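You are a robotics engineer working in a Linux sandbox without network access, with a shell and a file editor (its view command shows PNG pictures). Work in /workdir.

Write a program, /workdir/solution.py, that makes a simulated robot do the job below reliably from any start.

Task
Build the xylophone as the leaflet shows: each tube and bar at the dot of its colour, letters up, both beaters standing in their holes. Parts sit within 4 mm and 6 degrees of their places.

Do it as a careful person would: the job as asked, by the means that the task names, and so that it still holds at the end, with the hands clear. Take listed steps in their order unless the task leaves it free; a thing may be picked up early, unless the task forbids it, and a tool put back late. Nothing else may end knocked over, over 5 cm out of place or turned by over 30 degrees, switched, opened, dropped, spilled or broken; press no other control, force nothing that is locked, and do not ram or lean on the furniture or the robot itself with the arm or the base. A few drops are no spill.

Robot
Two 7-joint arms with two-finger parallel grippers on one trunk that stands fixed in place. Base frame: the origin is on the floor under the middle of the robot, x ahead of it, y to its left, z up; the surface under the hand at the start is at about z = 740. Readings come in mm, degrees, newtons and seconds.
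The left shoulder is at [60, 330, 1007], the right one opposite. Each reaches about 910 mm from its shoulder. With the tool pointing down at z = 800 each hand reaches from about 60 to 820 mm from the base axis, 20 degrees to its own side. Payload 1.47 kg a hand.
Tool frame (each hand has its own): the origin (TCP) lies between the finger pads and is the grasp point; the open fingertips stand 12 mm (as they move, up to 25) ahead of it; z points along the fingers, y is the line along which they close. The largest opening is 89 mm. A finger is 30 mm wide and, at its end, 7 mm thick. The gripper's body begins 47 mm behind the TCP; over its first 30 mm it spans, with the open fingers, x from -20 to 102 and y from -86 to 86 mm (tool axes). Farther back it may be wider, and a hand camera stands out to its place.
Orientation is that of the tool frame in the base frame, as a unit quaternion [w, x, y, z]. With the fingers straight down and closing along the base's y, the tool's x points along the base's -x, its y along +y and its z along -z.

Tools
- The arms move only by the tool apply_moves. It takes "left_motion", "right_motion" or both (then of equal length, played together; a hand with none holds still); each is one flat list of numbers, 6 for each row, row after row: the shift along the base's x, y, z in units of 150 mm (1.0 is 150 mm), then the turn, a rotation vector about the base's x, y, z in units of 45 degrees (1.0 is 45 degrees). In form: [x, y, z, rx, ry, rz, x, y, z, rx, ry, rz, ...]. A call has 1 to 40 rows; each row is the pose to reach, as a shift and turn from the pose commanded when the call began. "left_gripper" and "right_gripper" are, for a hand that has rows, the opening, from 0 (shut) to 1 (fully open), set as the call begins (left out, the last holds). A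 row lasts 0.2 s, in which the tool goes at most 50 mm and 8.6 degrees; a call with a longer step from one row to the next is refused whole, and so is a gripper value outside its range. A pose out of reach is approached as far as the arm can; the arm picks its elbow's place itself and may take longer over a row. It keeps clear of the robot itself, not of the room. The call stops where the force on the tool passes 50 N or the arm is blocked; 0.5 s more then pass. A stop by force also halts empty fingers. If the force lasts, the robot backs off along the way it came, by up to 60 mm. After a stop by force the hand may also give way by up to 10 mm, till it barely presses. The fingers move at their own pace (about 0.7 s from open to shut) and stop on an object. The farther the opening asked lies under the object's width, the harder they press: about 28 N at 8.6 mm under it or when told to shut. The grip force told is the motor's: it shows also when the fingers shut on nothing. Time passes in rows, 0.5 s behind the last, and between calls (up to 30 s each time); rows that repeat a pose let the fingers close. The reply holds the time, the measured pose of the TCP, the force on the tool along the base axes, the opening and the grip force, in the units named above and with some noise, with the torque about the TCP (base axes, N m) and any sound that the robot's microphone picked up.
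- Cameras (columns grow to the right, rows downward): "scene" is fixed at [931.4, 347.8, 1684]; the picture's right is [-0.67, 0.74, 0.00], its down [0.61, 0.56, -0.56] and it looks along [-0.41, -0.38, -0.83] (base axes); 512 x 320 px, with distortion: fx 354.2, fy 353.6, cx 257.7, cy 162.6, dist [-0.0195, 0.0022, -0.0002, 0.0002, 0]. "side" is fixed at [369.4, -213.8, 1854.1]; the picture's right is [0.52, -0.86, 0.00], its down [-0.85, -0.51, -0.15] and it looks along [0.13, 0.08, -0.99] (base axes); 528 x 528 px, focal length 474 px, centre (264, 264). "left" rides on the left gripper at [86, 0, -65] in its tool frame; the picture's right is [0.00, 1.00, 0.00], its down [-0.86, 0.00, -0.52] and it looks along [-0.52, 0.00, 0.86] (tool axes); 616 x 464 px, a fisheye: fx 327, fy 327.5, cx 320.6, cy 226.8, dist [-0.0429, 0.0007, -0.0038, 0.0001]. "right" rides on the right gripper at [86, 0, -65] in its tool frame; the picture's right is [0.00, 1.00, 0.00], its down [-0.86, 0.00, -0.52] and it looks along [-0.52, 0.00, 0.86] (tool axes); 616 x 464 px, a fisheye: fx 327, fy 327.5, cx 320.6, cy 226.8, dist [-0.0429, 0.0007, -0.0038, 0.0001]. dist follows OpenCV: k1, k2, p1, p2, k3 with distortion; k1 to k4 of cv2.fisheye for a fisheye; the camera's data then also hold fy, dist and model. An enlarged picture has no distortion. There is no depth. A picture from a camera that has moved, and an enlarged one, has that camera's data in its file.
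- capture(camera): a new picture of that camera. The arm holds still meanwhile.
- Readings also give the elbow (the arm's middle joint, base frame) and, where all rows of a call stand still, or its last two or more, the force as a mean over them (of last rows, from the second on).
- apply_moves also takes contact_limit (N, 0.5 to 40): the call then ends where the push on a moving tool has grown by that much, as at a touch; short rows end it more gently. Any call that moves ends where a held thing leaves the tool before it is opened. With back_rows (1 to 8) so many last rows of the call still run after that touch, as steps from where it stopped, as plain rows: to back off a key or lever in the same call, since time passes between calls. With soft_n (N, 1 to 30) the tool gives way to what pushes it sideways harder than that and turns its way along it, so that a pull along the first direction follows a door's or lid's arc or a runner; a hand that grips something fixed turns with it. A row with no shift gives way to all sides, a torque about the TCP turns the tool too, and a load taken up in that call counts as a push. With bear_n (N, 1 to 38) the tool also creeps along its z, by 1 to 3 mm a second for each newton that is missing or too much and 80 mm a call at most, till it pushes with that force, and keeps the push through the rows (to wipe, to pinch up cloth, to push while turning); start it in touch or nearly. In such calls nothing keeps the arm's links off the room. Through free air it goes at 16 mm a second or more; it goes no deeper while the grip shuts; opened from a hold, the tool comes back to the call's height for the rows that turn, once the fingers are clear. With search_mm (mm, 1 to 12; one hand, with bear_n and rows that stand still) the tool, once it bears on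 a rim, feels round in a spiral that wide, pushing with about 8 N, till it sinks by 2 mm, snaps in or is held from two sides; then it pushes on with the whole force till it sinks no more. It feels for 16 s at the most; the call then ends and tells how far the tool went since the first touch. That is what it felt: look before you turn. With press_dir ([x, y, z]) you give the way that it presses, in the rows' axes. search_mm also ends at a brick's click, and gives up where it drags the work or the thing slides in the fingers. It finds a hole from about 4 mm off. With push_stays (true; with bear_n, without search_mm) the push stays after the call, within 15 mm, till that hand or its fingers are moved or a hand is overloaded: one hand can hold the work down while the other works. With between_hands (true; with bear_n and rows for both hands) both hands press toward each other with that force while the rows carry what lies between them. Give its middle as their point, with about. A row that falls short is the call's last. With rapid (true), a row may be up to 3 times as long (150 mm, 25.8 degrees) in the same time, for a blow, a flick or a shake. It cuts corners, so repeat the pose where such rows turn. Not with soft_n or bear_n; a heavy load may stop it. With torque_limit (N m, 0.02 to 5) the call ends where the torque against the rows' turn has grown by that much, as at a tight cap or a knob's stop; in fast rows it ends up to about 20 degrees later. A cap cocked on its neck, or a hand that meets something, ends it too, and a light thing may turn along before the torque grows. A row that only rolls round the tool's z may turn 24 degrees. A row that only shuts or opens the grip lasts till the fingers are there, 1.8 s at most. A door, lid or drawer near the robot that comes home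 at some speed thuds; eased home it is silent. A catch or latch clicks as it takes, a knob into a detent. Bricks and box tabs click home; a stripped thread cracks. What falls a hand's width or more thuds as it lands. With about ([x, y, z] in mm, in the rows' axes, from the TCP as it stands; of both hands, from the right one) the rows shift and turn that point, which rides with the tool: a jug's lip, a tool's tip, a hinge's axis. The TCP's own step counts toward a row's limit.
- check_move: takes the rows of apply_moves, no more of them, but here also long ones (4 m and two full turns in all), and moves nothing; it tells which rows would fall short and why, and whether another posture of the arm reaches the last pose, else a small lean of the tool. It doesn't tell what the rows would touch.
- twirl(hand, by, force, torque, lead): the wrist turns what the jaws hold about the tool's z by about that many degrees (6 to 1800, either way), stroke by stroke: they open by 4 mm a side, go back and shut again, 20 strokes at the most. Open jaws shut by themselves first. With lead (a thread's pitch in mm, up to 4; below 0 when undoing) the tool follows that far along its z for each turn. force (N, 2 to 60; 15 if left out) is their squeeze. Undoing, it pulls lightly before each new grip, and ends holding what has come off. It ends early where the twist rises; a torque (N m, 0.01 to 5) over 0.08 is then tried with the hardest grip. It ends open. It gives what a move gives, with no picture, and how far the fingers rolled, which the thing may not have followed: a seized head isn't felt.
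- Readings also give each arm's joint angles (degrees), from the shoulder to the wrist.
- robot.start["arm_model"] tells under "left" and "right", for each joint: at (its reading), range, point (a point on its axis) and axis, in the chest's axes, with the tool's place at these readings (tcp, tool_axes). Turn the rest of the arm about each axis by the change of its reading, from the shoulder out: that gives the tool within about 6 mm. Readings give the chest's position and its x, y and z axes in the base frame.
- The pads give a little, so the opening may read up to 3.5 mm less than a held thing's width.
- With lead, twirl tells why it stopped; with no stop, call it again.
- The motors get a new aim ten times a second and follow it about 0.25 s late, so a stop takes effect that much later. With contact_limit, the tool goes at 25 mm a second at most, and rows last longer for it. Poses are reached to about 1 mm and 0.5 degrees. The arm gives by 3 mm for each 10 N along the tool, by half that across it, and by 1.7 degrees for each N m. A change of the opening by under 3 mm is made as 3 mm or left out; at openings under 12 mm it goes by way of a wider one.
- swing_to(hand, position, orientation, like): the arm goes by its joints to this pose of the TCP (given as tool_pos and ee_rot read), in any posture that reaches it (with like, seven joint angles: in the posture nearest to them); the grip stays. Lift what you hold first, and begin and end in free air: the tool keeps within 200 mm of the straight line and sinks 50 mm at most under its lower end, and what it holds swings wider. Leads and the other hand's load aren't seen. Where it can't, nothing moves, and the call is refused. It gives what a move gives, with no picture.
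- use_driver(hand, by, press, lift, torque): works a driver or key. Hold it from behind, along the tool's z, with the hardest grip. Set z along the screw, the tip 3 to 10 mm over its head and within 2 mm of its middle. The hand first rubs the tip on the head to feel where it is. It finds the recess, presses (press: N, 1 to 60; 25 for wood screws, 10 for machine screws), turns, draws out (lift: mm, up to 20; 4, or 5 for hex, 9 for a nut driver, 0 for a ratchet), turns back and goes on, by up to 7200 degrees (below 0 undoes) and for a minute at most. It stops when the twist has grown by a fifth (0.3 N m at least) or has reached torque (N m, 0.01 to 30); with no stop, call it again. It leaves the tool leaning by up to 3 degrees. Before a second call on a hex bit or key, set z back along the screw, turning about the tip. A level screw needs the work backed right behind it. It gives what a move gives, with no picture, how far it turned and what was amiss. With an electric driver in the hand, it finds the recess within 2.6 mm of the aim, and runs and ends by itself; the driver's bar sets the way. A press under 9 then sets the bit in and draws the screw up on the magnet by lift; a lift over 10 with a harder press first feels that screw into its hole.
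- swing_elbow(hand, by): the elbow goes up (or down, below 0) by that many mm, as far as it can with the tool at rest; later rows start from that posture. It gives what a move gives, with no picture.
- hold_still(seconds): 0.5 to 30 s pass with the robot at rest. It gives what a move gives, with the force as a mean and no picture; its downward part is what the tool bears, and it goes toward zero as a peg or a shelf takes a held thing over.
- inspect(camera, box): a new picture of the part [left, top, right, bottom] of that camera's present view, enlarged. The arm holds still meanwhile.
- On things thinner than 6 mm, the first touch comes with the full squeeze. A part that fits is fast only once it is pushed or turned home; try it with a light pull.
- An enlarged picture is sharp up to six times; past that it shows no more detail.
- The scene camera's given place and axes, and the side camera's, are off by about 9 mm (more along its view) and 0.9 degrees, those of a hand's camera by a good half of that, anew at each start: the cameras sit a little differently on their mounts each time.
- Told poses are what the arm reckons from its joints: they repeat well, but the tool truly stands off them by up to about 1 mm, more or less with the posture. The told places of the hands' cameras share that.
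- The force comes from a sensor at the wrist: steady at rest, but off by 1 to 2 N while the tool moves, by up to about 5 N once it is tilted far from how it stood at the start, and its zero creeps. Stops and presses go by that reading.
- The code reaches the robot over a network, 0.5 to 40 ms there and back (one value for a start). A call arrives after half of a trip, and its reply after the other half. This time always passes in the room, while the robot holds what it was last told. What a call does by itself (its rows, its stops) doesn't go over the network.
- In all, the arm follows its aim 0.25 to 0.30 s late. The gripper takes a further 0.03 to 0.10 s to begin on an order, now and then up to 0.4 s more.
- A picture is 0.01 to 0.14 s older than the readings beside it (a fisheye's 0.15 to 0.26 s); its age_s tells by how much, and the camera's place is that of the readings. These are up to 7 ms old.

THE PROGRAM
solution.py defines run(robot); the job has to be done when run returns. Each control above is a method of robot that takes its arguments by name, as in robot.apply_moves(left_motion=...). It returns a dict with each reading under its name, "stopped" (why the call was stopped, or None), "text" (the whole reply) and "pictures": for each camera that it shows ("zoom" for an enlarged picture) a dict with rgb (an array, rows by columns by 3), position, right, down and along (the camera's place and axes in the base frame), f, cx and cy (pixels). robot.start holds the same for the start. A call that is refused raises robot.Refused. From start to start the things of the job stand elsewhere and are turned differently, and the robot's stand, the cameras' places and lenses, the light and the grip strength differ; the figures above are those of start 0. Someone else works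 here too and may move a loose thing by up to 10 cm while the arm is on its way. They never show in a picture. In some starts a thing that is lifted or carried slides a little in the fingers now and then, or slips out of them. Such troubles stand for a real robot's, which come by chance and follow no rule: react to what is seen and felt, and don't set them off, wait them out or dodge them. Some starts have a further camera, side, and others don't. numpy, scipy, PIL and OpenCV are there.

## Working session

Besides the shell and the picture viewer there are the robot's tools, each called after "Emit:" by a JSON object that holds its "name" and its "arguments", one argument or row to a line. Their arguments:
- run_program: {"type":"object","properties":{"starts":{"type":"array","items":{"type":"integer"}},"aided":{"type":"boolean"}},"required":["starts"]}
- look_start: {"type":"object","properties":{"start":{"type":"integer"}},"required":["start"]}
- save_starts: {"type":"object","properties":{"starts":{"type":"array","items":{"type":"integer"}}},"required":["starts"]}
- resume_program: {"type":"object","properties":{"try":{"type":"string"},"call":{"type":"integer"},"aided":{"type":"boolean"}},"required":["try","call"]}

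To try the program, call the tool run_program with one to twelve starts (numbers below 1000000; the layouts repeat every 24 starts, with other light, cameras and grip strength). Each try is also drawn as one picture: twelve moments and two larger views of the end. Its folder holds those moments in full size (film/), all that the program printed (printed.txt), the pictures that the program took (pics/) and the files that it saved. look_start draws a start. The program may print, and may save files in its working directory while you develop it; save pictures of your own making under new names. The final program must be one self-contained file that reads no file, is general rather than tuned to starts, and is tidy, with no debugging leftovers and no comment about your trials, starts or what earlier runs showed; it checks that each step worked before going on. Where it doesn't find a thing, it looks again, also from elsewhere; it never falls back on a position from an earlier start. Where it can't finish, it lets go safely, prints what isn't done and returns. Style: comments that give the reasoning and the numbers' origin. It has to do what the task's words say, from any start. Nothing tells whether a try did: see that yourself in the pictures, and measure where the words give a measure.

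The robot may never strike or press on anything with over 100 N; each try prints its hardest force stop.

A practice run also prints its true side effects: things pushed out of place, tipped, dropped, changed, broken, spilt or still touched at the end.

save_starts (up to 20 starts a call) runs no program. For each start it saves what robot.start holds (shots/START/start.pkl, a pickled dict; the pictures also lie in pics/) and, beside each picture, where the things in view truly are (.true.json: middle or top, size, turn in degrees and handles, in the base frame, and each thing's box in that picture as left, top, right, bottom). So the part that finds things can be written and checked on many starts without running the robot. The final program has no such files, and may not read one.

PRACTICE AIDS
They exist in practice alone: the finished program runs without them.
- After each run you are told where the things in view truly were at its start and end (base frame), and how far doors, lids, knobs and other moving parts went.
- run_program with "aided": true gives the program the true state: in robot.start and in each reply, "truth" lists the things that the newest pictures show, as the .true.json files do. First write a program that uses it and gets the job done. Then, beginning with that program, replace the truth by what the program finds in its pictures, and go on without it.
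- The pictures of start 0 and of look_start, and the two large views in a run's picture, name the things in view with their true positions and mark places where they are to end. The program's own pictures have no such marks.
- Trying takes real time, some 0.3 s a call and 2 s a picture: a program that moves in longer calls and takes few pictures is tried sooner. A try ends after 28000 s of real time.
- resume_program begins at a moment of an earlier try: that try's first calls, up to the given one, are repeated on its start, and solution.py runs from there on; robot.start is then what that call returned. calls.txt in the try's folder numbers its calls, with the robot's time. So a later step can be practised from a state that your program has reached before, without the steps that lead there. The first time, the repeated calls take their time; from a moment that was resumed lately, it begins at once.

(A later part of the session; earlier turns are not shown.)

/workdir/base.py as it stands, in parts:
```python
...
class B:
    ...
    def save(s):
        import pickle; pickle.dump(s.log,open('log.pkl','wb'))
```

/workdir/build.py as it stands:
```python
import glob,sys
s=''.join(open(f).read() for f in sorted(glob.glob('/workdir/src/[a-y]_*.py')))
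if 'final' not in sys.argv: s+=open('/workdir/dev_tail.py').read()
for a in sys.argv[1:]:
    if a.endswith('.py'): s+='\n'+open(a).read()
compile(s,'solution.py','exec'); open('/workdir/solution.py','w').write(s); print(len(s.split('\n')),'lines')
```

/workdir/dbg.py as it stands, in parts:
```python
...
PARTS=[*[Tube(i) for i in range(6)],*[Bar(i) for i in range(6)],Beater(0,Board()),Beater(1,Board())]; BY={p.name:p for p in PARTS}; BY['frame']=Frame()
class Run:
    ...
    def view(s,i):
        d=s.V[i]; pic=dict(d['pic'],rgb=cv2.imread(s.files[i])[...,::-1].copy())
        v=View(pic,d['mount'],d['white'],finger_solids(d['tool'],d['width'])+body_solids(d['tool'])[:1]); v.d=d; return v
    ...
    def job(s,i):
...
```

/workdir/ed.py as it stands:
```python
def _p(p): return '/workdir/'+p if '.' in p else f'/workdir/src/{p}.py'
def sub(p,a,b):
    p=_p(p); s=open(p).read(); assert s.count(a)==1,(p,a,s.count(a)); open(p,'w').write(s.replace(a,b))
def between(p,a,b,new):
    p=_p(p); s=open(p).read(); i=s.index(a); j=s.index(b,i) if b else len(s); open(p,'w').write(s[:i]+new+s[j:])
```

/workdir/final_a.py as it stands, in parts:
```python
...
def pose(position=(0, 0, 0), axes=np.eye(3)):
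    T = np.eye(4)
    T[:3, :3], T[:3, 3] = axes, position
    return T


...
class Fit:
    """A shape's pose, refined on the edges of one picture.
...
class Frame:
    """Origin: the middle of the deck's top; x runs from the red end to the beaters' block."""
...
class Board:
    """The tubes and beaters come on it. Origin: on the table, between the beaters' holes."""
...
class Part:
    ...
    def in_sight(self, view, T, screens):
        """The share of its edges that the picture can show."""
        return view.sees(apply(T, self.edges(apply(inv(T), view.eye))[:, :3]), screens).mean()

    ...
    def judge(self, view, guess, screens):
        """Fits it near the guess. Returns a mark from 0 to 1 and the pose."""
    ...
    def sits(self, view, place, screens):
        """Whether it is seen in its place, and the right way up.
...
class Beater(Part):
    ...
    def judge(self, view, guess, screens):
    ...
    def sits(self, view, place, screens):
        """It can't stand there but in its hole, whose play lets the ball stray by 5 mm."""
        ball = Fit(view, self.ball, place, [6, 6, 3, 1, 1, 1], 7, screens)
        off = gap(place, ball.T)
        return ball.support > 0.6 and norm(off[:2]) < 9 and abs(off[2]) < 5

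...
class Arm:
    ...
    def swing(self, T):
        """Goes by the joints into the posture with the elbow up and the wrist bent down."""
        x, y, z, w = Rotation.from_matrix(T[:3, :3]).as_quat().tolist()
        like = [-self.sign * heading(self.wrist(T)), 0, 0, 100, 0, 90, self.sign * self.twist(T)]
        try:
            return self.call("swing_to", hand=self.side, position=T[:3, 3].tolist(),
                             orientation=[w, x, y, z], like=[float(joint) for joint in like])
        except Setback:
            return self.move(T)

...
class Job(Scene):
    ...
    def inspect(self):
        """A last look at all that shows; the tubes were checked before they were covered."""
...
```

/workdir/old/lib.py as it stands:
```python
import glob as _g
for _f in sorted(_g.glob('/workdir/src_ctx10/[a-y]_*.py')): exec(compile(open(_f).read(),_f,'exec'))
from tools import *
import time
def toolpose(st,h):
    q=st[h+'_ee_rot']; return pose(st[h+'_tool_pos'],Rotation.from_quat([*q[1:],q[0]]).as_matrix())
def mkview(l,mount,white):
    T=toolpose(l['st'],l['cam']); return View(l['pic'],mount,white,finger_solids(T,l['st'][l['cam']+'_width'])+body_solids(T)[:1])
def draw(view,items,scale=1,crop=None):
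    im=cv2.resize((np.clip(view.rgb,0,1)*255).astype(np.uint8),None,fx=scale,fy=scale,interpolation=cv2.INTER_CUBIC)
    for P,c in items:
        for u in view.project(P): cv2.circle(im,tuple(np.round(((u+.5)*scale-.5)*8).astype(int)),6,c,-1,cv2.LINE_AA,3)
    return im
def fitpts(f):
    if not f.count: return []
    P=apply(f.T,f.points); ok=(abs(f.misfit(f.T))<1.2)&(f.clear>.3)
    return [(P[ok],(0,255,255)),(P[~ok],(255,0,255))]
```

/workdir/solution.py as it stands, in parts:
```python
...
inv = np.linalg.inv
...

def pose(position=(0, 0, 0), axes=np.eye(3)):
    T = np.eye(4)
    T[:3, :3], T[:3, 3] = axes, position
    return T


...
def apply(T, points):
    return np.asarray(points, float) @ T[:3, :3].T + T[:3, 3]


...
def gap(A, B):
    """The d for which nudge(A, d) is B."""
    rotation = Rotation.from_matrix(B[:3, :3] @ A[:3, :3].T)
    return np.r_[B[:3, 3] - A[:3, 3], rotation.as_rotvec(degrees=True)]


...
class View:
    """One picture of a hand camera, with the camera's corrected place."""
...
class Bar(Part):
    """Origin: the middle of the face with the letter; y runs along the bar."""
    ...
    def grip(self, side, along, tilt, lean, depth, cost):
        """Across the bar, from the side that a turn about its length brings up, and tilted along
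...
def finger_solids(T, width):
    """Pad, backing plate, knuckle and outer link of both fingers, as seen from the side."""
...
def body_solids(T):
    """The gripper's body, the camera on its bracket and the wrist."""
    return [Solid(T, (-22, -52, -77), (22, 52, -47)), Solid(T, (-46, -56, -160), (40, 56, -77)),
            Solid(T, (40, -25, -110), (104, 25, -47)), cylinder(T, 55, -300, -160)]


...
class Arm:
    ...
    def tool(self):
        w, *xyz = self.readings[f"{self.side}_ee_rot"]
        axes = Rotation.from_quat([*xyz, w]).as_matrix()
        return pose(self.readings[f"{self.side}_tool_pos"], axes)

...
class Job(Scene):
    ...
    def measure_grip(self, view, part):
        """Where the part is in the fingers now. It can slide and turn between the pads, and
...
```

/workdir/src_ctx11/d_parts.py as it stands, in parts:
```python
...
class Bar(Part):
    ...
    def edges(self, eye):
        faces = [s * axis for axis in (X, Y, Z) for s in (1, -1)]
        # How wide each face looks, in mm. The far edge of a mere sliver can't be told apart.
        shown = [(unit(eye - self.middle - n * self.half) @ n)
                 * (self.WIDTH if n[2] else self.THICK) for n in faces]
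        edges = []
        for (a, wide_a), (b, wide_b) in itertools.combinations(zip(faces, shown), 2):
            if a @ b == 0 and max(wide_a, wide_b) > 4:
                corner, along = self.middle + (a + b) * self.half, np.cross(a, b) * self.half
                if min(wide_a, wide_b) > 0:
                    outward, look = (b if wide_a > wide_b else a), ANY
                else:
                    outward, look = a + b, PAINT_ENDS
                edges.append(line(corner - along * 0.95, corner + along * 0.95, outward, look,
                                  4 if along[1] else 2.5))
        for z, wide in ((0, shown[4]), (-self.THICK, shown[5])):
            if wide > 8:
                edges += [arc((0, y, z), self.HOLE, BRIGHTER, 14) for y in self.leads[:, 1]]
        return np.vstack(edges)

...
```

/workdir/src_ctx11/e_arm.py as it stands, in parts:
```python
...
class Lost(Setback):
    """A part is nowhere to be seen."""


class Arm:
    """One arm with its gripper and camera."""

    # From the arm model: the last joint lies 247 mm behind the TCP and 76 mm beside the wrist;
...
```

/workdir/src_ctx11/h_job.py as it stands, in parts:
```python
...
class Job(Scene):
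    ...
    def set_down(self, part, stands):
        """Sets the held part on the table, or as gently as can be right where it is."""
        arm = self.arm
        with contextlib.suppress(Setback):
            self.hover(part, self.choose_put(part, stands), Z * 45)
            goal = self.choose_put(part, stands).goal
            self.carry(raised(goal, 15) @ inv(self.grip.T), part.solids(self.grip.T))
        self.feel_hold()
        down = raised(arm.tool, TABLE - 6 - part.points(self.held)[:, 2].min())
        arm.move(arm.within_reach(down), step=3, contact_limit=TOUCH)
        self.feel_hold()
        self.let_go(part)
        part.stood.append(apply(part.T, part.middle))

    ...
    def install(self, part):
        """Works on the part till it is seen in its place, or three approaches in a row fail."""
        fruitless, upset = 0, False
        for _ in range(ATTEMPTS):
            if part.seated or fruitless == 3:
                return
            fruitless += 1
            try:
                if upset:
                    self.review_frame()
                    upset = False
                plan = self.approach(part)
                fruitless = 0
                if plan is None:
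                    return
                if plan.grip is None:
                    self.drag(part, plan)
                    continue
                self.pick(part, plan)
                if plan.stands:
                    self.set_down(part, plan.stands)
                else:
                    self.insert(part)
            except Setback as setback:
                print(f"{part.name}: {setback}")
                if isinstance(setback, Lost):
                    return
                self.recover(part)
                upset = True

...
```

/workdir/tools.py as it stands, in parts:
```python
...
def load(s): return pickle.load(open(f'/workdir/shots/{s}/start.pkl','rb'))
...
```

```bash
cd /workdir; sed -n 352,366p src/d_parts.py; sed -n 426,470p src/d_parts.py; grep -n "def sits" -A22 src/d_parts.py | head -60; for s in 158 166; do echo; tail -75 runs/033_start$s/calls.txt | sed 's/apply_moves/m/g; s/ s / /g; s/capture/C/g; s/swing_to/S/g' | tr '\n' '|'; echo; ls runs/033_start$s/pics/*.png | tail -19 | xargs -n1 basename | tr '\n' ' '; done
```

```text
                *product([0], (0, -25, 25), (31, 50), (19, -19, 27, -27, 35, -35), (19, 16), [1]),
                *product([0], (end, -end), (31, 50, 5), (0, 14, -14), (11, 8), [1]),
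                *product([90, -90], (0, end, -end), (31, 50, 5), (0, 20, -20), [13], [4]),
                *product([180], [-end], (64, 56, 48), [0], [11], [1]),
                *product([180], (0, end, -end), (31, 50, 5), (0, 14, -14), [11], [3])]
        return [self.grip(*way) for way in ways]


class Beater(Part):
    """Origin: the middle of its ball."""

    BALL, SHAFT, length = 11.8, 3.5, 173.0          # two radii, and from the origin to the tip
    attitudes = [np.eye(4), turn(Y, 87.2)]
    stands = [((87 - lean) / 2, turn(Y, lean)) for lean in (57, 72, 87.2)]
    travel = Frame.SOCKET_DEPTH
        # It can't stand on its ball, which would roll away.
        return mark * ramp(ball.support * ball.count, 8, 20) * (T[2, 2] > -0.8), T

    def sightings(self, view, rest, centre, radius, screens):
        """First the ball, then the direction in which a strip of wood leads away from it."""
        sightings = []
        balls = scan(view, self.template(rest), centre, radius, [0], 2.5, 5, screens[:1])
        for score, x, y, _ in balls:
            ball = Fit(view, self.ball, pose((x, y, 0)) @ rest, [10] * 6, 5, screens)
            if score < 0.2 or ball.support < 0.6:
                continue
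            start = raised(rest, ball.T[2, 3] - rest[2, 3])
            shaft, beside = (apply(start, grid([0], y, np.arange(-20, -self.length, -12)))
                             for y in ([0], [-10, 10]))
            layers = [("wood", shaft, 1), ("wood", beside, -0.5), ("uneven", shaft, 0.5),
                      ("uneven", beside, -0.5)]
            x, y = ball.T[:2, 3]
            yaws = [0] if rest[2, 2] > 0.99 else [
                way[-1] for way in scan(view, layers, (x, y), 0, np.arange(0, 360, 1.5), 2, 3)]
            sightings += [self.judge(view, pose((x, y, 0)) @ turn(Z, yaw) @ start, screens)
                          for yaw in yaws]
        return sightings

    def sits(self, view, place, screens):
        """It can't stand there but in its hole, whose play lets the ball stray by 5 mm."""
        ball = Fit(view, self.ball, place, [6, 6, 3, 1, 1, 1], 7, screens)
        off = gap(place, ball.T)
        return ball.support > 0.6 and norm(off[:2]) < 9 and abs(off[2]) < 5

    def grips(self):
        # By the ball. Held upright at tilts of 36 to 58 degrees, it would hide its tip.
        span = 2 * self.BALL
        grips = [Grip(pose(Z * 12) @ inv(tool_axes(0, tilt)), span, cost)
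                 for tilt, cost in ((15, 0), (24, 0.3), (31, 1.5))]
        # Lying, also by the shaft; far down it only to turn it round, as the ball blocks the view.
        for down, depth, extra in ((0, 9, 0), (0, 6, 1.5), (0, 3, 6), (45, 7, 2), (45, 2.5, 5),
                                   (90, 5, 4), (90, 2, 7), (125, 3.5, 7)):
            width = 2 * self.SHAFT if down else span
            grips += lying_grips(-Z * down, LYING[1 if down < 90 else 5:], depth, width, extra)
        return grips
170:    def sits(self, view, place, screens):
171-        """Whether it is seen in its place, and the right way up.
172-
173-        Level and so low, it can only be in its hole or on its pins, whose play is under 2 mm.
174-        """
175-        fit = Fit(view, self, place, [4, 4, 4, 3, 3, 3], 6, screens)
176-        off = gap(place, self.right_way(view, fit.T, screens))
177-        level_and_low = norm(off[3:]) < 4.5 and abs(off[2]) < 4.5
178-        return fit.support > 0.65 and norm(off[:2]) < 8 and level_and_low
179-
180-
181-class Tube(Part):
182-    """Origin: the middle of its open top. It hangs in its hole by the collar."""
183-
184-    LENGTHS = (86.0, 77.0, 68.0, 57.0, 51.0, 43.0)
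185-    COLLAR, COLLAR_HEIGHT, BODY, BORE = 16.5, 13.5, 13.25, 11.4     # radii, but for the height
186-    BOTTOM = 2.0
187-
188-    def __init__(self, slot):
189-        super().__init__(slot, f"{COLOURS[slot]} tube", (560, 250))
190-        self.length = self.LENGTHS[slot]
191-        self.paint = self.stuff = COLOURS[slot]
192-        self.middle = -Z * self.length / 2
--
449:    def sits(self, view, place, screens):
450-        """It can't stand there but in its hole, whose play lets the ball stray by 5 mm."""
451-        ball = Fit(view, self.ball, place, [6, 6, 3, 1, 1, 1], 7, screens)
452-        off = gap(place, ball.T)
453-        return ball.support > 0.6 and norm(off[:2]) < 9 and abs(off[2]) < 5
454-
455-    def grips(self):
456-        # By the ball. Held upright at tilts of 36 to 58 degrees, it would hide its tip.
457-        span = 2 * self.BALL
458-        grips = [Grip(pose(Z * 12) @ inv(tool_axes(0, tilt)), span, cost)
459-                 for tilt, cost in ((15, 0), (24, 0.3), (31, 1.5))]
460-        # Lying, also by the shaft; far down it only to turn it round, as the ball blocks the view.
461-        for down, depth, extra in ((0, 9, 0), (0, 6, 1.5), (0, 3, 6), (45, 7, 2), (45, 2.5, 5),
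462-                                   (90, 5, 4), (90, 2, 7), (125, 3.5, 7)):
463-            width = 2 * self.SHAFT if down else span
464-            grips += lying_grips(-Z * down, LYING[1 if down < 90 else 5:], depth, width, extra)
465-        return grips

339 631.5 m|340 633.1 m|341 634.8 m|342 639.8 m|343 642.2 m|344 642.2 C|345 642.3 inspect|346 645.4 m|347 645.4 C|348 645.6 inspect|349 650.4 m|350 650.4 C|351 650.5 inspect|352 652.3 m|353 653.4 m|354 657.2 m|355 660.3 m|356 666.6 m|357 671.5 m|358 673.5 m|359 673.5 C|360 675.8 m|361 678.0 m|362 679.4 m|363 680.9 m|364 682.1 m|365 684.2 m|366 687.5 S|367 688.7 m|368 688.7 C|369 690.7 m|370 691.9 m|371 694.9 S|372 697.1 m|373 697.1 C|374 706.7 m|375 707.8 m|376 709.6 m|377 711.3 m|378 716.3 m|379 718.7 m|380 718.7 C|381 718.8 inspect|382 722.1 m|383 722.1 C|384 722.3 inspect|385 725.2 m|386 725.2 C|387 725.3 inspect|388 726.7 m|389 727.9 m|390 731.6 m|391 734.4 m|392 735.8 m|393 737.3 m|394 738.5 m|395 738.5 C|396 739.7 m|397 742.3 S|398 743.4 m|399 743.4 C|400 744.6 m|401 745.7 S|402 747.0 m|403 747.1 C|404 748.7 m|405 750.2 S|406 751.5 m|407 751.5 C|408 753.2 m|409 754.5 S|410 755.6 m|411 755.6 C|412 758.4 S|413 759.5 m|
388_zoom.png 390_left.png 391_zoom.png 393_left.png 394_zoom.png 403_left.png 412_left.png 418_left.png 425_left.png 426_zoom.png 428_left.png 429_zoom.png 431_left.png 432_zoom.png 441_left.png 445_left.png 449_left.png 453_left.png 457_left.png 
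318 584.5 m|319 586.1 m|320 587.8 m|321 593.0 m|322 594.7 m|323 594.7 C|324 594.9 inspect|325 598.0 m|326 598.1 C|327 598.2 inspect|328 599.5 m|329 600.6 m|330 604.3 m|331 607.2 m|332 608.5 m|333 610.1 m|334 611.2 m|335 611.2 C|336 612.5 m|337 614.4 S|338 615.8 m|339 615.8 C|340 622.8 m|341 624.3 m|342 624.4 C|343 626.0 m|344 628.0 m|345 631.7 m|346 633.1 m|347 634.8 m|348 639.8 m|349 643.0 m|350 643.0 C|351 643.1 inspect|352 646.1 m|353 646.2 C|354 646.3 inspect|355 647.7 m|356 648.8 m|357 652.6 m|358 655.5 m|359 656.8 m|360 658.3 m|361 659.5 m|362 659.5 C|363 661.0 m|364 662.3 m|365 664.7 S|366 665.8 m|367 668.1 S|368 670.0 m|369 670.0 C|370 671.6 m|371 672.8 m|372 673.9 S|373 675.1 m|374 675.1 C|375 677.9 m|376 679.1 S|377 680.2 m|378 680.2 C|379 681.4 m|380 683.1 S|381 684.5 m|382 684.5 C|383 686.1 m|384 687.8 S|385 689.1 m|386 689.2 C|387 690.8 m|388 692.5 S|389 694.4 m|390 694.4 C|391 696.0 S|392 697.1 m|
360_left.png 367_left.png 368_zoom.png 370_left.png 371_zoom.png 379_left.png 384_left.png 387_left.png 395_left.png 396_zoom.png 398_left.png 399_zoom.png 408_left.png 415_right.png 420_right.png 424_right.png 429_right.png 433_right.png 437_right.png 
```

```bash
cd /workdir; cp -r src src_ctx12a; python3 - <<'E'
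from ed import sub
import inspect; print(inspect.getsource(sub))
E
```

```text
def sub(p,a,b):
    p=_p(p); s=open(p).read(); assert s.count(a)==1,(p,a,s.count(a)); open(p,'w').write(s.replace(a,b))
```

```bash
cd /workdir; python3 - <<'E'
from PIL import Image
def sheet(fs,out,w=462,h=348,c=3):
    im=Image.new('RGB',(w*c,h*((len(fs)+c-1)//c)))
    for i,k in enumerate(fs): im.paste(Image.open(k).convert('RGB').resize((w,h)),((i%c)*w,(i//c)*h))
    im.save(out)
a='runs/033_start166/pics/'; b='runs/033_start158/pics/'
sheet([a+x+'.png' for x in('408_left','420_right','437_right')]+[b+x+'.png' for x in('388_zoom','391_zoom','394_zoom','393_left','403_left','418_left')],'/tmp/vb.png')
E
python3 - <<'E'
import os; os.chdir('/workdir')
from ed import sub
sub('d_parts.py','''                 * (self.WIDTH if n[2] else self.THICK) for n in faces]
        edges = []
''','''                 * (self.WIDTH if n[2] else self.THICK) for n in faces]
        edges = [np.empty((0, 10))]     # none shows if a guess puts the eye inside the bar
''')
sub('e_arm.py','''    """A part is nowhere to be seen."""
''','''    """A part is nowhere to be seen."""


# Degenerate geometry can upset the numerics, which must not leave a part in the hand.
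MISHAPS = (Setback, ArithmeticError, LookupError, ValueError, cv2.error)
''')
s=open('src/h_job.py').read()
print(s.count('contextlib.suppress(Setback)'),s.count('except Setback as setback'))
s=s.replace('contextlib.suppress(Setback)','contextlib.suppress(*MISHAPS)').replace('except Setback as setback','except MISHAPS as setback')
open('src/h_job.py','w').write(s)
E
diff -r src src_ctx12a; python3 build.py final; cat dbg.py | head -40
```

```text
2160 lines
from lib import *
import sys,os,re
PARTS=[*[Tube(i) for i in range(6)],*[Bar(i) for i in range(6)],Beater(0,Board()),Beater(1,Board())]; BY={p.name:p for p in PARTS}; BY['frame']=Frame()
class Run:
    def __init__(s,name):
        s.dir=sorted(glob.glob(f'/workdir/runs/{name}*'))[0]; s.V,s.F=pickle.load(open(s.dir+'/log.pkl','rb'))
        s.files=sorted((f for f in glob.glob(s.dir+'/pics/*.png') if not os.path.basename(f).startswith('000')),key=lambda f:int(os.path.basename(f).split('_')[0]))
        s.files=s.files[len(s.files)-len(s.V):]
    def view(s,i):
        d=s.V[i]; pic=dict(d['pic'],rgb=cv2.imread(s.files[i])[...,::-1].copy())
        v=View(pic,d['mount'],d['white'],finger_solids(d['tool'],d['width'])+body_solids(d['tool'])[:1]); v.d=d; return v
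    def screens(s,i,name):
        d=s.V[i]; out=[] if name=='frame' or d['frame'] is None else Frame().solids(d['frame'])
        for p,(T,_) in zip(PARTS,d['parts']):
            if T is not None and p.name!=name: out+=p.solids(T)
        return out
    def job(s,i):
        import types
        st=int(s.dir.split('start')[-1].split('_')[0]); J=Job(types.SimpleNamespace(start=pickle.load(open(f'/workdir/shots/{st%24}/start.pkl','rb'))))
        d=s.V[i]; J.frame.T=d['frame']
        for p,(T,x) in zip(J.parts,d['parts']): p.T,p.seated=T,x
        for a in (J.left,J.right):
            T=d['tool'] if a.side==d['side'] else a.home; x,y,z,w=Rotation.from_matrix(T[:3,:3]).as_quat()
            a.readings.update({a.side+'_tool_pos':T[:3,3],a.side+'_ee_rot':[w,x,y,z],a.side+'_width':d['width']})
        J.arm=getattr(J,d['side']); J.grip=d['grip'] and Grip(*d['grip']); J.even[:]=d['even'] if d.get('even',np.zeros(1)).shape==J.even.shape else 30; J.board.slab=[Solid(T,-h,h) for T,h in d.get('board',[])]; J.board.block=[Solid(T,-h,h) for T,h in d.get('block',[])]
        ids=[int(x) for x in dict.fromkeys(re.findall(r' spot v(\d+)',open(s.dir+'/log.txt').read().split('INSTALL')[0]))]
        if i>max(ids):
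            if not hasattr(s,'sv'):
                s.sv=[s.view(k) for k in ids]
            J.surveyed,J.stock=s.sv,s.screens(max(ids)+1,'')
        return J
    def best(s,i,name):
        f=[f for f in s.F if f[0]==i and f[1]==name]; return max(f,key=lambda f:f[3]*min(1,f[4]/60)) if f else None
def crop(v,fit,size=400,pad=1.25):
    uv=v.project(apply(fit.T,fit.points)); c=(uv.max(0)+uv.min(0))/2; r=max(20,(uv.max(0)-uv.min(0)).max()/2*pad); k=size/(2*r)
    M=np.array([[k,0,size/2-k*c[0]],[0,k,size/2-k*c[1]]]); im=cv2.warpAffine((np.clip(v.rgb,0,1)*255).astype(np.uint8),M,(size,size),flags=cv2.INTER_CUBIC)
    for P,col in fitpts(fit):
        for u in v.project(P): cv2.circle(im,tuple(np.round((u@M[:,:2].T+M[:,2])*8).astype(int)),9,col,-1,cv2.LINE_AA,3)
    return im
def label(im,t): cv2.putText(im,t,(4,14),0,.45,(255,255,0),1,cv2.LINE_AA); return imTraceback (most recent call last):
  File "<stdin>", line 3, in <module>
  File "/workdir/ed.py", line 3, in sub
    p=_p(p); s=open(p).read(); assert s.count(a)==1,(p,a,s.count(a)); open(p,'w').write(s.replace(a,b))
               ~~~~^^^
FileNotFoundError: [Errno 2] No such file or directory: '/workdir/d_parts.py'
```

View /tmp/vb.png

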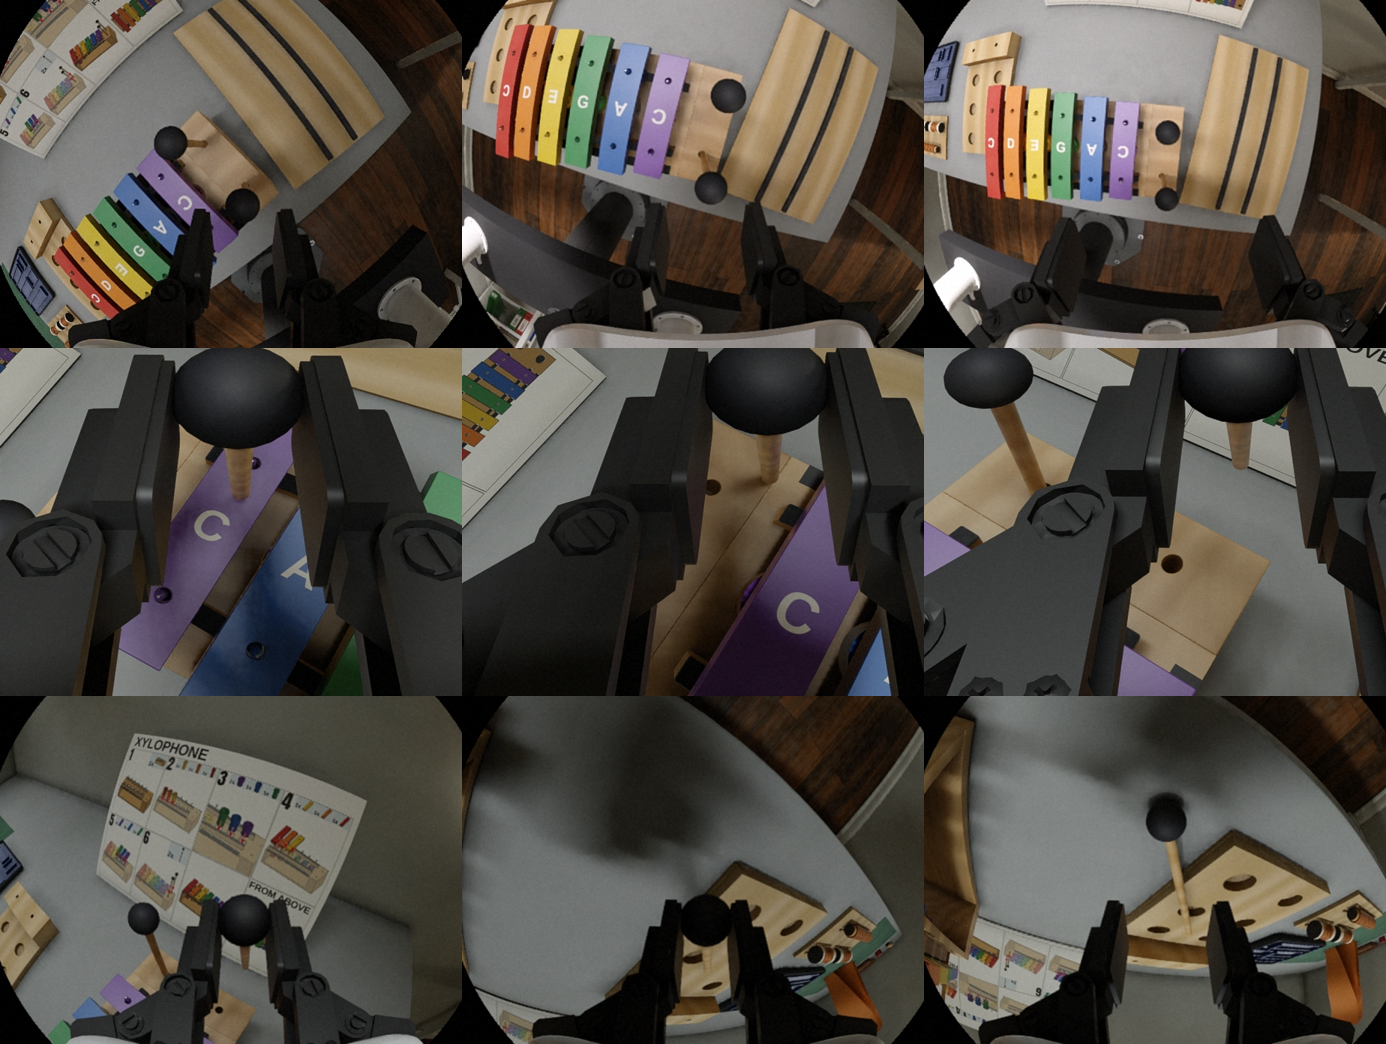

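```bash
cd /workdir; python3 - <<'E'
from ed import sub
sub('src/d_parts.py','''                 * (self.WIDTH if n[2] else self.THICK) for n in faces]
        edges = []
''','''                 * (self.WIDTH if n[2] else self.THICK) for n in faces]
        edges = [np.empty((0, 10))]     # none shows if a guess puts the eye inside the bar
''')
sub('src/e_arm.py','''    """A part is nowhere to be seen."""
''','''    """A part is nowhere to be seen."""


# Degenerate geometry can upset the numerics, which must not leave a part in the hand.
MISHAPS = (Setback, ArithmeticError, LookupError, ValueError, cv2.error)
''')
s=open('src/h_job.py').read()
print(s.count('contextlib.suppress(Setback)'),s.count('except Setback as setback'))
s=s.replace('contextlib.suppress(Setback)','contextlib.suppress(*MISHAPS)').replace('except Setback as setback','except MISHAPS as setback')
open('src/h_job.py','w').write(s)
E
diff -r src src_ctx12a; python3 build.py final; cat lib.py | head; sed -n 1,170p src/d_parts.py
```

```text
2 2
diff -r src/d_parts.py src_ctx12a/d_parts.py
291c291
<         edges = [np.empty((0, 10))]     # none shows if a guess puts the eye inside the bar
---
>         edges = []
diff -r src/e_arm.py src_ctx12a/e_arm.py
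63,66d62
< # Degenerate geometry can upset the numerics, which must not leave a part in the hand.
< MISHAPS = (Setback, ArithmeticError, LookupError, ValueError, cv2.error)
< 
< 
diff -r src/h_job.py src_ctx12a/h_job.py
365c365
<         with contextlib.suppress(*MISHAPS):
---
>         with contextlib.suppress(Setback):
388c388
<             with contextlib.suppress(*MISHAPS):
---
>             with contextlib.suppress(Setback):
422c422
<             except MISHAPS as setback:
---
>             except Setback as setback:
458c458
<         except MISHAPS as setback:
---
>         except Setback as setback:
2164 lines
import glob as _g
for _f in sorted(_g.glob('/workdir/src/[a-y]_*.py')): exec(compile(open(_f).read(),_f,'exec'))
from tools import *
import time
def toolpose(st,h):
    q=st[h+'_ee_rot']; return pose(st[h+'_tool_pos'],Rotation.from_quat([*q[1:],q[0]]).as_matrix())
def mkview(l,mount,white):
    T=toolpose(l['st'],l['cam']); return View(l['pic'],mount,white,finger_solids(T,l['st'][l['cam']+'_width'])+body_solids(T)[:1])
def draw(view,items,scale=1,crop=None):
    im=cv2.resize((np.clip(view.rgb,0,1)*255).astype(np.uint8),None,fx=scale,fy=scale,interpolation=cv2.INTER_CUBIC)


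# ---------------------------------------------------------------- the parts

def ring(radius, z, n=12):
    return arc(Z * z, radius, ANY, n)[:, :3]


def rim(eye, radius, z, face, n):
    """The edge where a cylinder about z meets its end face, which looks up (1) or down (-1)."""
    edges = arc(Z * z, radius, PAINT_ENDS, n)
    to_eye = eye - edges[:, :3]
    wall_seen, face_seen = (to_eye * edges[:, 6:9]).sum(1) > 0, to_eye[:, 2] * face > 0
    edges[wall_seen & face_seen, 9] = ANY
    edges[wall_seen != face_seen, 8] = face
    return edges[wall_seen | face_seen]


# A way to hold a part: its pose in the tool's frame, the distance of the pads, and a cost.
Grip = namedtuple("Grip", "T span cost")


def pinch(point, attitude, bearing, tilt, depth, span, cost):
    """A grip on that point of a part that lies turned by attitude.

    The pads' lowest corner goes so deep below the point, which stays 8 mm from their side.
    """
    x, a = -np.clip(tilt / 4, -7, 7), np.radians(abs(tilt))
    z = fingertip(span) - (depth - (15 - abs(x)) * np.sin(a)) / np.cos(a)
    T = pose((x, 0, z)) @ inv(tool_axes(bearing, tilt)) @ attitude @ pose(-point)
    return Grip(T, span, cost)


# Bearings, tilts and costs of grips on a round part that lies with its top toward +x. Standing
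# it up is a quarter turn: the hand leans to one side first, as far as the camera's bracket lets
# it, and ends leaning to the other. The last four only serve to turn it round on the table.
LYING = ((0, -35, 2), (0, -29, 2.3), (0, -20, 3.5), (180, 55, 3), (180, 63, 3.3),
         (0, 31, 4), (180, 31, 4), (0, 5, 4.5), (180, 5, 4.5))


def lying_grips(point, ways, depth, span, extra=0):
    return [pinch(point, turn(Y, 90), bearing, tilt, depth, span, cost + extra)
            for bearing, tilt, cost in ways]


class Part:
    """What tubes, bars and beaters have in common.

    T is the pose last seen, None if unknown; the part's z points up when it is built in. Its
    leads are the points that enter first, and travel is the way from there to its place. Its
    stands are the costs and attitudes in which it may be set down for a new grip. The last of
    them is the wrong way up, and from there one of its righting grips has to follow.
    """

    spins = range(0, 360, 15)       # turns about its z that change nothing
    skews = [0]                     # how askew the hand may come; the closing fingers then turn it
    leanings = [turn(Y, a) for a in (68, 110, 45, 135, 14)]     # how it may lie against things
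    floor = TABLE + 3               # between the table and the boards on it
    comes = 1                       # in how many of its attitudes it may be laid out
    lift = 30.0                     # takes it clear of what it stands in
    leeway = [(0, np.eye(4))]       # the leans with which it may go in, and their costs
    play = [3, 1, 3, 0.7, 3, 0.7]   # how it may sit off in the fingers, in the tool's axes
    entered = 8.0                   # so far in without a touch, it has found its hole or pins
    clearance = 0.75                # to each side, between its leads and the frame
    # From where it enters to where it is first measured, clear of the pins if the frame has moved.
    lookout = Z * 50

    def __init__(self, slot, name, last_seen):
        self.slot, self.name, self.last_seen = slot, name, np.array(last_seen, float)
        self.T, self.seated = None, False
        self.missed = []            # the tool's poses at which it couldn't be taken or put
        self.fumbles = 0            # how often in a row it couldn't be taken
        self.stood = []             # where it has been and couldn't be taken to its place from

    def lose(self, where):
        self.T, self.last_seen = None, where[:2]

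    def points(self, T):
        return np.vstack([solid.surface(8) for solid in self.solids(T)])

    def resting(self, attitude, level):
        """Its pose, turned so, with its middle over x = y = 0 and its lowest point on the level."""
        T = attitude @ pose(-self.middle)
        return raised(T, level - self.points(T)[:, 2].min())

    def rests(self):
        """How it can rest on the table, the way in which it comes first."""
        return [self.resting(attitude, self.floor) for attitude in self.attitudes]

    def odd_rests(self):
        """Where else a fall can leave it: in a hole, on the frame or on other parts, leaning."""
        levels = (DECK, DECK + Frame.RAIL_TOP, DECK + Frame.PIN_TOP, TABLE + 35)
        return [raised(np.eye(4), DECK + self.place[2, 3]),
                *(self.resting(A, level) for level in levels for A in self.attitudes),
                *(self.resting(A, level) for level in (self.floor, DECK) for A in self.leanings)]

    def yaws(self, rest, step):
        return np.arange(0, self.spins[1] if abs(rest[2, 2]) > 0.999 else 360, step)

    def template(self, rest):
        """Its stuff where it shows from above, and none of it round about."""
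        on, off = self.outline(rest)
        return [(self.stuff, apply(rest, on), 1.0), (self.stuff, apply(rest, off), -0.7)]

    def in_sight(self, view, T, screens):
        """The share of its edges that the picture can show."""
        return view.sees(apply(T, self.edges(apply(inv(T), view.eye))[:, :3]), screens).mean()

    def likeness(self, view, T, screens):
        """How much its upper side looks like its stuff. Its walls reflect what lies round it."""
        upper = apply(T, self.outline(T)[0])
        shares = {c: view.share(c, upper, screens) for c in {*COLOURS, self.stuff}}
        # In the shade, yellow is half orange; so other paints count only half.
        return shares.pop(self.stuff) - max(shares.values()) / 2

    def right_way(self, view, T, screens):
        """The pose, put right where the shape alone leaves it open."""
        return T

    def judge(self, view, guess, screens):
        """Fits it near the guess. Returns a mark from 0 to 1 and the pose."""
        def stands(T, lean):
            return len(self.spins) > 2 and abs(T[2, 2]) > np.cos(np.radians(lean))

        def plumb_fit(T):
            plumb = pose(T[:3, 3]) @ turn(X, 0 if T[2, 2] > 0 else 180)
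            return Fit(view, self, plumb, [10, 10, 3, 0.3, 0.3, 1], 5, screens)

        # A picture hardly tells how a round part leans, but one that stands is nearly always plumb.
        if stands(guess, 4):
            fit = plumb_fit(guess)
        else:
            fit = Fit(view, self, guess, [8] * 6, 5, screens)
            if 0.3 < fit.support < 0.9:
                fit = max(fit, Fit(view, self, fit.T, [8] * 6, 5, screens), key=lambda f: f.support)
            if stands(fit.T, 16) and (plumb := plumb_fit(fit.T)).support > fit.support - 0.15:
                fit = plumb
        mark = (fit.support * ramp(self.likeness(view, fit.T, screens), 0, 0.25)
                * ramp(self.in_sight(view, fit.T, screens), 0.2, 0.6))
        # Where it was seen before, clear edges are enough: glare or the fingers may hide the paint.
        unmoved = guess is self.T and norm(gap(guess, fit.T)[:3]) < 10
        if unmoved and fit.support > 0.82 and fit.count > 40:
            mark = fit.support
        # The distance is what a picture tells worst, and nothing lies below the table's top.
        sight = view.eye - apply(fit.T, self.middle)
        sunk = max(0, TABLE - self.points(fit.T)[:, 2].min())
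        return (mark * ramp(sunk, 30, 12),
                self.right_way(view, pose(sight * sunk / sight[2]) @ fit.T, screens))

    def shake(self, view, mark, T, screens):
        """A fit may settle in a wrong attitude; so it is begun anew from all round."""
        while 0.2 < mark < 0.88:
            away = unit(apply(T, self.middle) - view.eye)
            turns = [np.eye(4), *(turn(axis, a) for axis in (X, Y) for a in (13, -13, 27, -27))]
            guesses = [pose(away * d) @ T @ pose(self.middle) @ A @ pose(-self.middle)
                       for A in turns for d in (8, -6)]
            best = max((self.judge(view, guess, screens) for guess in guesses), key=lambda s: s[0])
            if best[0] < mark + 0.05:
                break
            mark, T = best
        return mark, T

    def sightings(self, view, rest, centre, radius, screens):
        """Marks and poses of what looks most like it, resting that way near the centre."""
        yaws = self.yaws(rest, 15 if rest[2, 2] > 0.9 and len(self.spins) > 2 else 6)
        spots = scan(view, self.template(rest), centre, radius, yaws, 2.5, 5, screens[:1])
        return [self.judge(view, pose((x, y, 0)) @ turn(Z, yaw) @ rest, screens)
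                for score, x, y, yaw in spots if score > 0.2]

    def sits(self, view, place, screens):
```

```bash
cd /workdir; cat > t60.py <<'E'
from dbg import *
import traceback, collections, warnings
warnings.simplefilter('ignore')
R=Run('031_start154'); rng=np.random.default_rng(1); bad=collections.Counter(); n=0; t0=time.time()
shapes=[*PARTS,PARTS[12].ball,PARTS[12].shaft,PARTS[12].tip,Frame(),Frame().socket,Board()]
def tr(name,f):
    global n; n+=1
    try: f()
    except Exception as e:
        tb=traceback.extract_tb(e.__traceback__); mine=[x for x in tb if '/src/' in x.filename][-1]
        bad[(name,type(e).__name__,str(e)[:50],mine.name,mine.lineno)]+=1
while time.time()-t0<240:
    v=R.view(int(rng.integers(len(R.V))))
    for _ in range(40):
        A=Rotation.random(random_state=rng).as_matrix() if rng.random()<.7 else np.eye(3)
        r=rng.choice([3,15,40,120,400]); T=pose(v.eye+rng.normal(0,r,3),A)
        s=shapes[rng.integers(len(shapes))]
        tr('fit',lambda:Fit(v,s,T,[8]*6,5))
        p=PARTS[rng.integers(14)]
        tr('judge',lambda:p.judge(v,T,[]))
        tr('sits',lambda:p.sits(v,T,[]))
        tr('in_sight',lambda:p.in_sight(v,T,[]))
print(n); [print(k,c) for k,c in bad.items()]
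E
(OMP_NUM_THREADS=1 nohup python3 t60.py > /tmp/t60.out 2>&1 &); python3 build.py
```

```text
2246 lines
```

Emit:
{"name": "run_program", "arguments": {
  "starts": [167]
}}

```text
start 167: the program ran to its end; ended at 684 s after 384 calls; force stops 0; side effects: none; picture: runs/034_start167/film.png
truly, at the start (base frame, mm): xylophone frame middle [670.0, -29.0, 810.0], turned -180.0 degrees; red resonator middle [685.0, 275.0, 788.0], turned -90.0 degrees; red bar middle [638.0, -357.0, 760.0], turned 176.0 degrees; orange resonator middle [599.0, 117.0, 778.0], turned -122.0 degrees; orange bar middle [829.0, -303.0, 757.0], turned 5.0 degrees; yellow resonator middle [535.0, 91.0, 774.0], turned -158.0 degrees; yellow bar middle [523.0, -350.0, 760.0], turned 176.0 degrees; green resonator middle [515.0, 329.0, 769.0], turned -49.0 degrees; green bar middle [696.0, -361.0, 760.0], turned 176.0 degrees; blue resonator middle [639.0, 331.0, 766.0], turned -79.0 degrees; blue bar middle [581.0, -354.0, 760.0], turned 176.0 degrees; purple resonator middle [732.0, 98.0, 761.0], turned -30.0 degrees; purple bar middle [754.0, -364.0, 760.0], turned 176.0 degrees; xylophone beater middle [755.0, 275.0, 838.0], turned -90.0 degrees; xylophone beater middle [755.0, 195.0, 837.0], turned -90.0 degrees; tube board middle [645.0, 235.0, 762.0], turned -90.0 degrees
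truly, at the end (base frame, mm): xylophone frame middle [670.0, -29.0, 810.0], turned -180.0 degrees; red resonator middle [808.0, -29.0, 809.0], turned -134.0 degrees; red bar middle [809.0, -29.0, 865.0], turned -179.0 degrees; orange resonator middle [763.0, -28.0, 814.0], turned -153.0 degrees; orange bar middle [762.0, -29.0, 865.0], turned 0.0 degrees; yellow resonator middle [717.0, -30.0, 818.0], turned -145.0 degrees; yellow bar middle [717.0, -29.0, 865.0], turned -180.0 degrees; green resonator middle [671.0, -28.0, 823.0], turned -50.0 degrees; green bar middle [671.0, -29.0, 865.0], turned -180.0 degrees; blue resonator middle [625.0, -30.0, 826.0], turned 1.0 degrees; blue bar middle [625.0, -30.0, 865.0], turned -180.0 degrees; purple resonator middle [578.0, -30.0, 830.0], turned -58.0 degrees; purple bar middle [579.0, -28.0, 865.0], turned -180.0 degrees; xylophone beater middle [524.0, -65.0, 882.0], turned -105.0 degrees; xylophone beater middle [522.0, 5.0, 883.0], turned -90.0 degrees; recorder middle joint middle [517.0, 505.0, 760.0], turned -90.0 degrees
red bar: the fingers shut to 0 mm, not 35
The xylophone is built.
```

```bash
cd /workdir; python3 build.py final; cat /tmp/t60.out; d=$(ls -d runs/*_start167 | tail -1); awk '/INSTALL red bar/{f=1} /INSTALL orange bar/{f=0} f' $d/log.txt | grep -v "^  #" | grep -v "^ spot\|^ frame True" | cut -c1-150
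```

```text
2164 lines
41440
INSTALL red bar call 183 cpu 44
 close v42 0.98 [639 -357 767] 
 PICK 9.5 r az86 tilt31 lean15 open 43 direct
SETBACK #193 the fingers shut to 0 mm, not 35
 close v44 0.91 [652 -357 767] 
 PICK 9.3 r az93 tilt31 lean20 open 51 direct
 grip v45 0.93/107 best0.93 [-0.1 -0.2 0.2 -0.1 0 0.2] 
 grip v46 0.97/106 best0.97 [0.1 0.1 0 0 0 0.1] 
 peck in az91 tilt31 lean20
 let go [809 -29 872] tilt 0
 CHECK v47 red bar 1.0 [0.6 -0.2 -0.4 0.3 1 0.5] 
```

```bash
cd /workdir; cat > t61.py <<'E'
from dbg import *
import json, types
j=json.load(open('runs/033_start167/pics/252_right.json')); rgb=cv2.imread('runs/033_start167/pics/252_right.png')[...,::-1].copy()
pic=dict(j,rgb=rgb); 
for k in ('position','right','down','along'): pic[k]=np.array(pic[k],float)
R=Run('034_start167'); i=45; d=R.V[i]; J=R.job(i)
cam=inv(d['tool'])@R.view(i).told
v0=View(pic,d['mount'],d['white']); tool=v0.told@inv(cam)
x,y,z,w=Rotation.from_matrix(tool[:3,:3]).as_quat(); J.arm.readings.update(right_tool_pos=tool[:3,3],right_ee_rot=[w,x,y,z],right_width=32)
v=View(pic,d['mount'],d['white'],finger_solids(tool,32)+body_solids(tool)[:1])
bar=J.bars[0]; end=bar.length/2-20
new=Bar.edges
def old(s,eye):
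    e=new(s,eye)
    if not len(e): raise ValueError('no edges')
    return e
print('tool',tool[:3,3].round(),tool[:3,2].round(2))
for tilt in (64,56,48):
  for name,f in (('old',old),('new',new)):
    Bar.edges=f; g=J.grip=bar.grip(180,-end,tilt,0,11,1); J.trust=0; J.misses=[]; t=time.time()
    try: J.measure_grip(v,bar); print(tilt,name,'support',round(J.trust,2),gap(g.T,J.grip.T).round(1),'middle',apply(J.held,bar.middle).round(),round(time.time()-t,1))
    except Exception as e: print(tilt,name,repr(e),round(time.time()-t,1))
E
OMP_NUM_THREADS=1 timeout 200 python3 t61.py; md5sum solution.py
```

```text
tool [ 700. -253.  941.] [-0.    0.94 -0.34]
64 old support 0.93 [21.4  1.6  2.6 -1.  13.9  0.6] middle [ 698. -184.  873.] 11.3
64 new support 0.93 [21.4  1.6  2.6 -1.  13.9  0.6] middle [ 698. -184.  873.] 11.1
56 old support 0.93 [11.2  1.6  5.  -0.9  5.8  0.7] middle [ 698. -184.  873.] 11.6
56 new support 0.93 [11.2  1.6  5.  -0.9  5.8  0.7] middle [ 698. -184.  873.] 12.3
48 old ValueError('no edges') 11.5
48 new support 0.93 [ 0.9  1.6  9.3 -0.9 -2.1  0.8] middle [ 698. -184.  873.] 11.5
bcc9a59bd6c94b68b9b7032a6ef9e2ff  solution.py
```

```bash
cd /workdir; cp solution.py final_b.py; awk 'length>100' solution.py | wc -l; grep -n "MISHAPS" solution.py; python3 -m pyflakes solution.py 2>/dev/null
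```

```text
0
1049:MISHAPS = (Setback, ArithmeticError, LookupError, ValueError, cv2.error)
2067:        with contextlib.suppress(*MISHAPS):
2090:            with contextlib.suppress(*MISHAPS):
2124:            except MISHAPS as setback:
2160:        except MISHAPS as setback:
```

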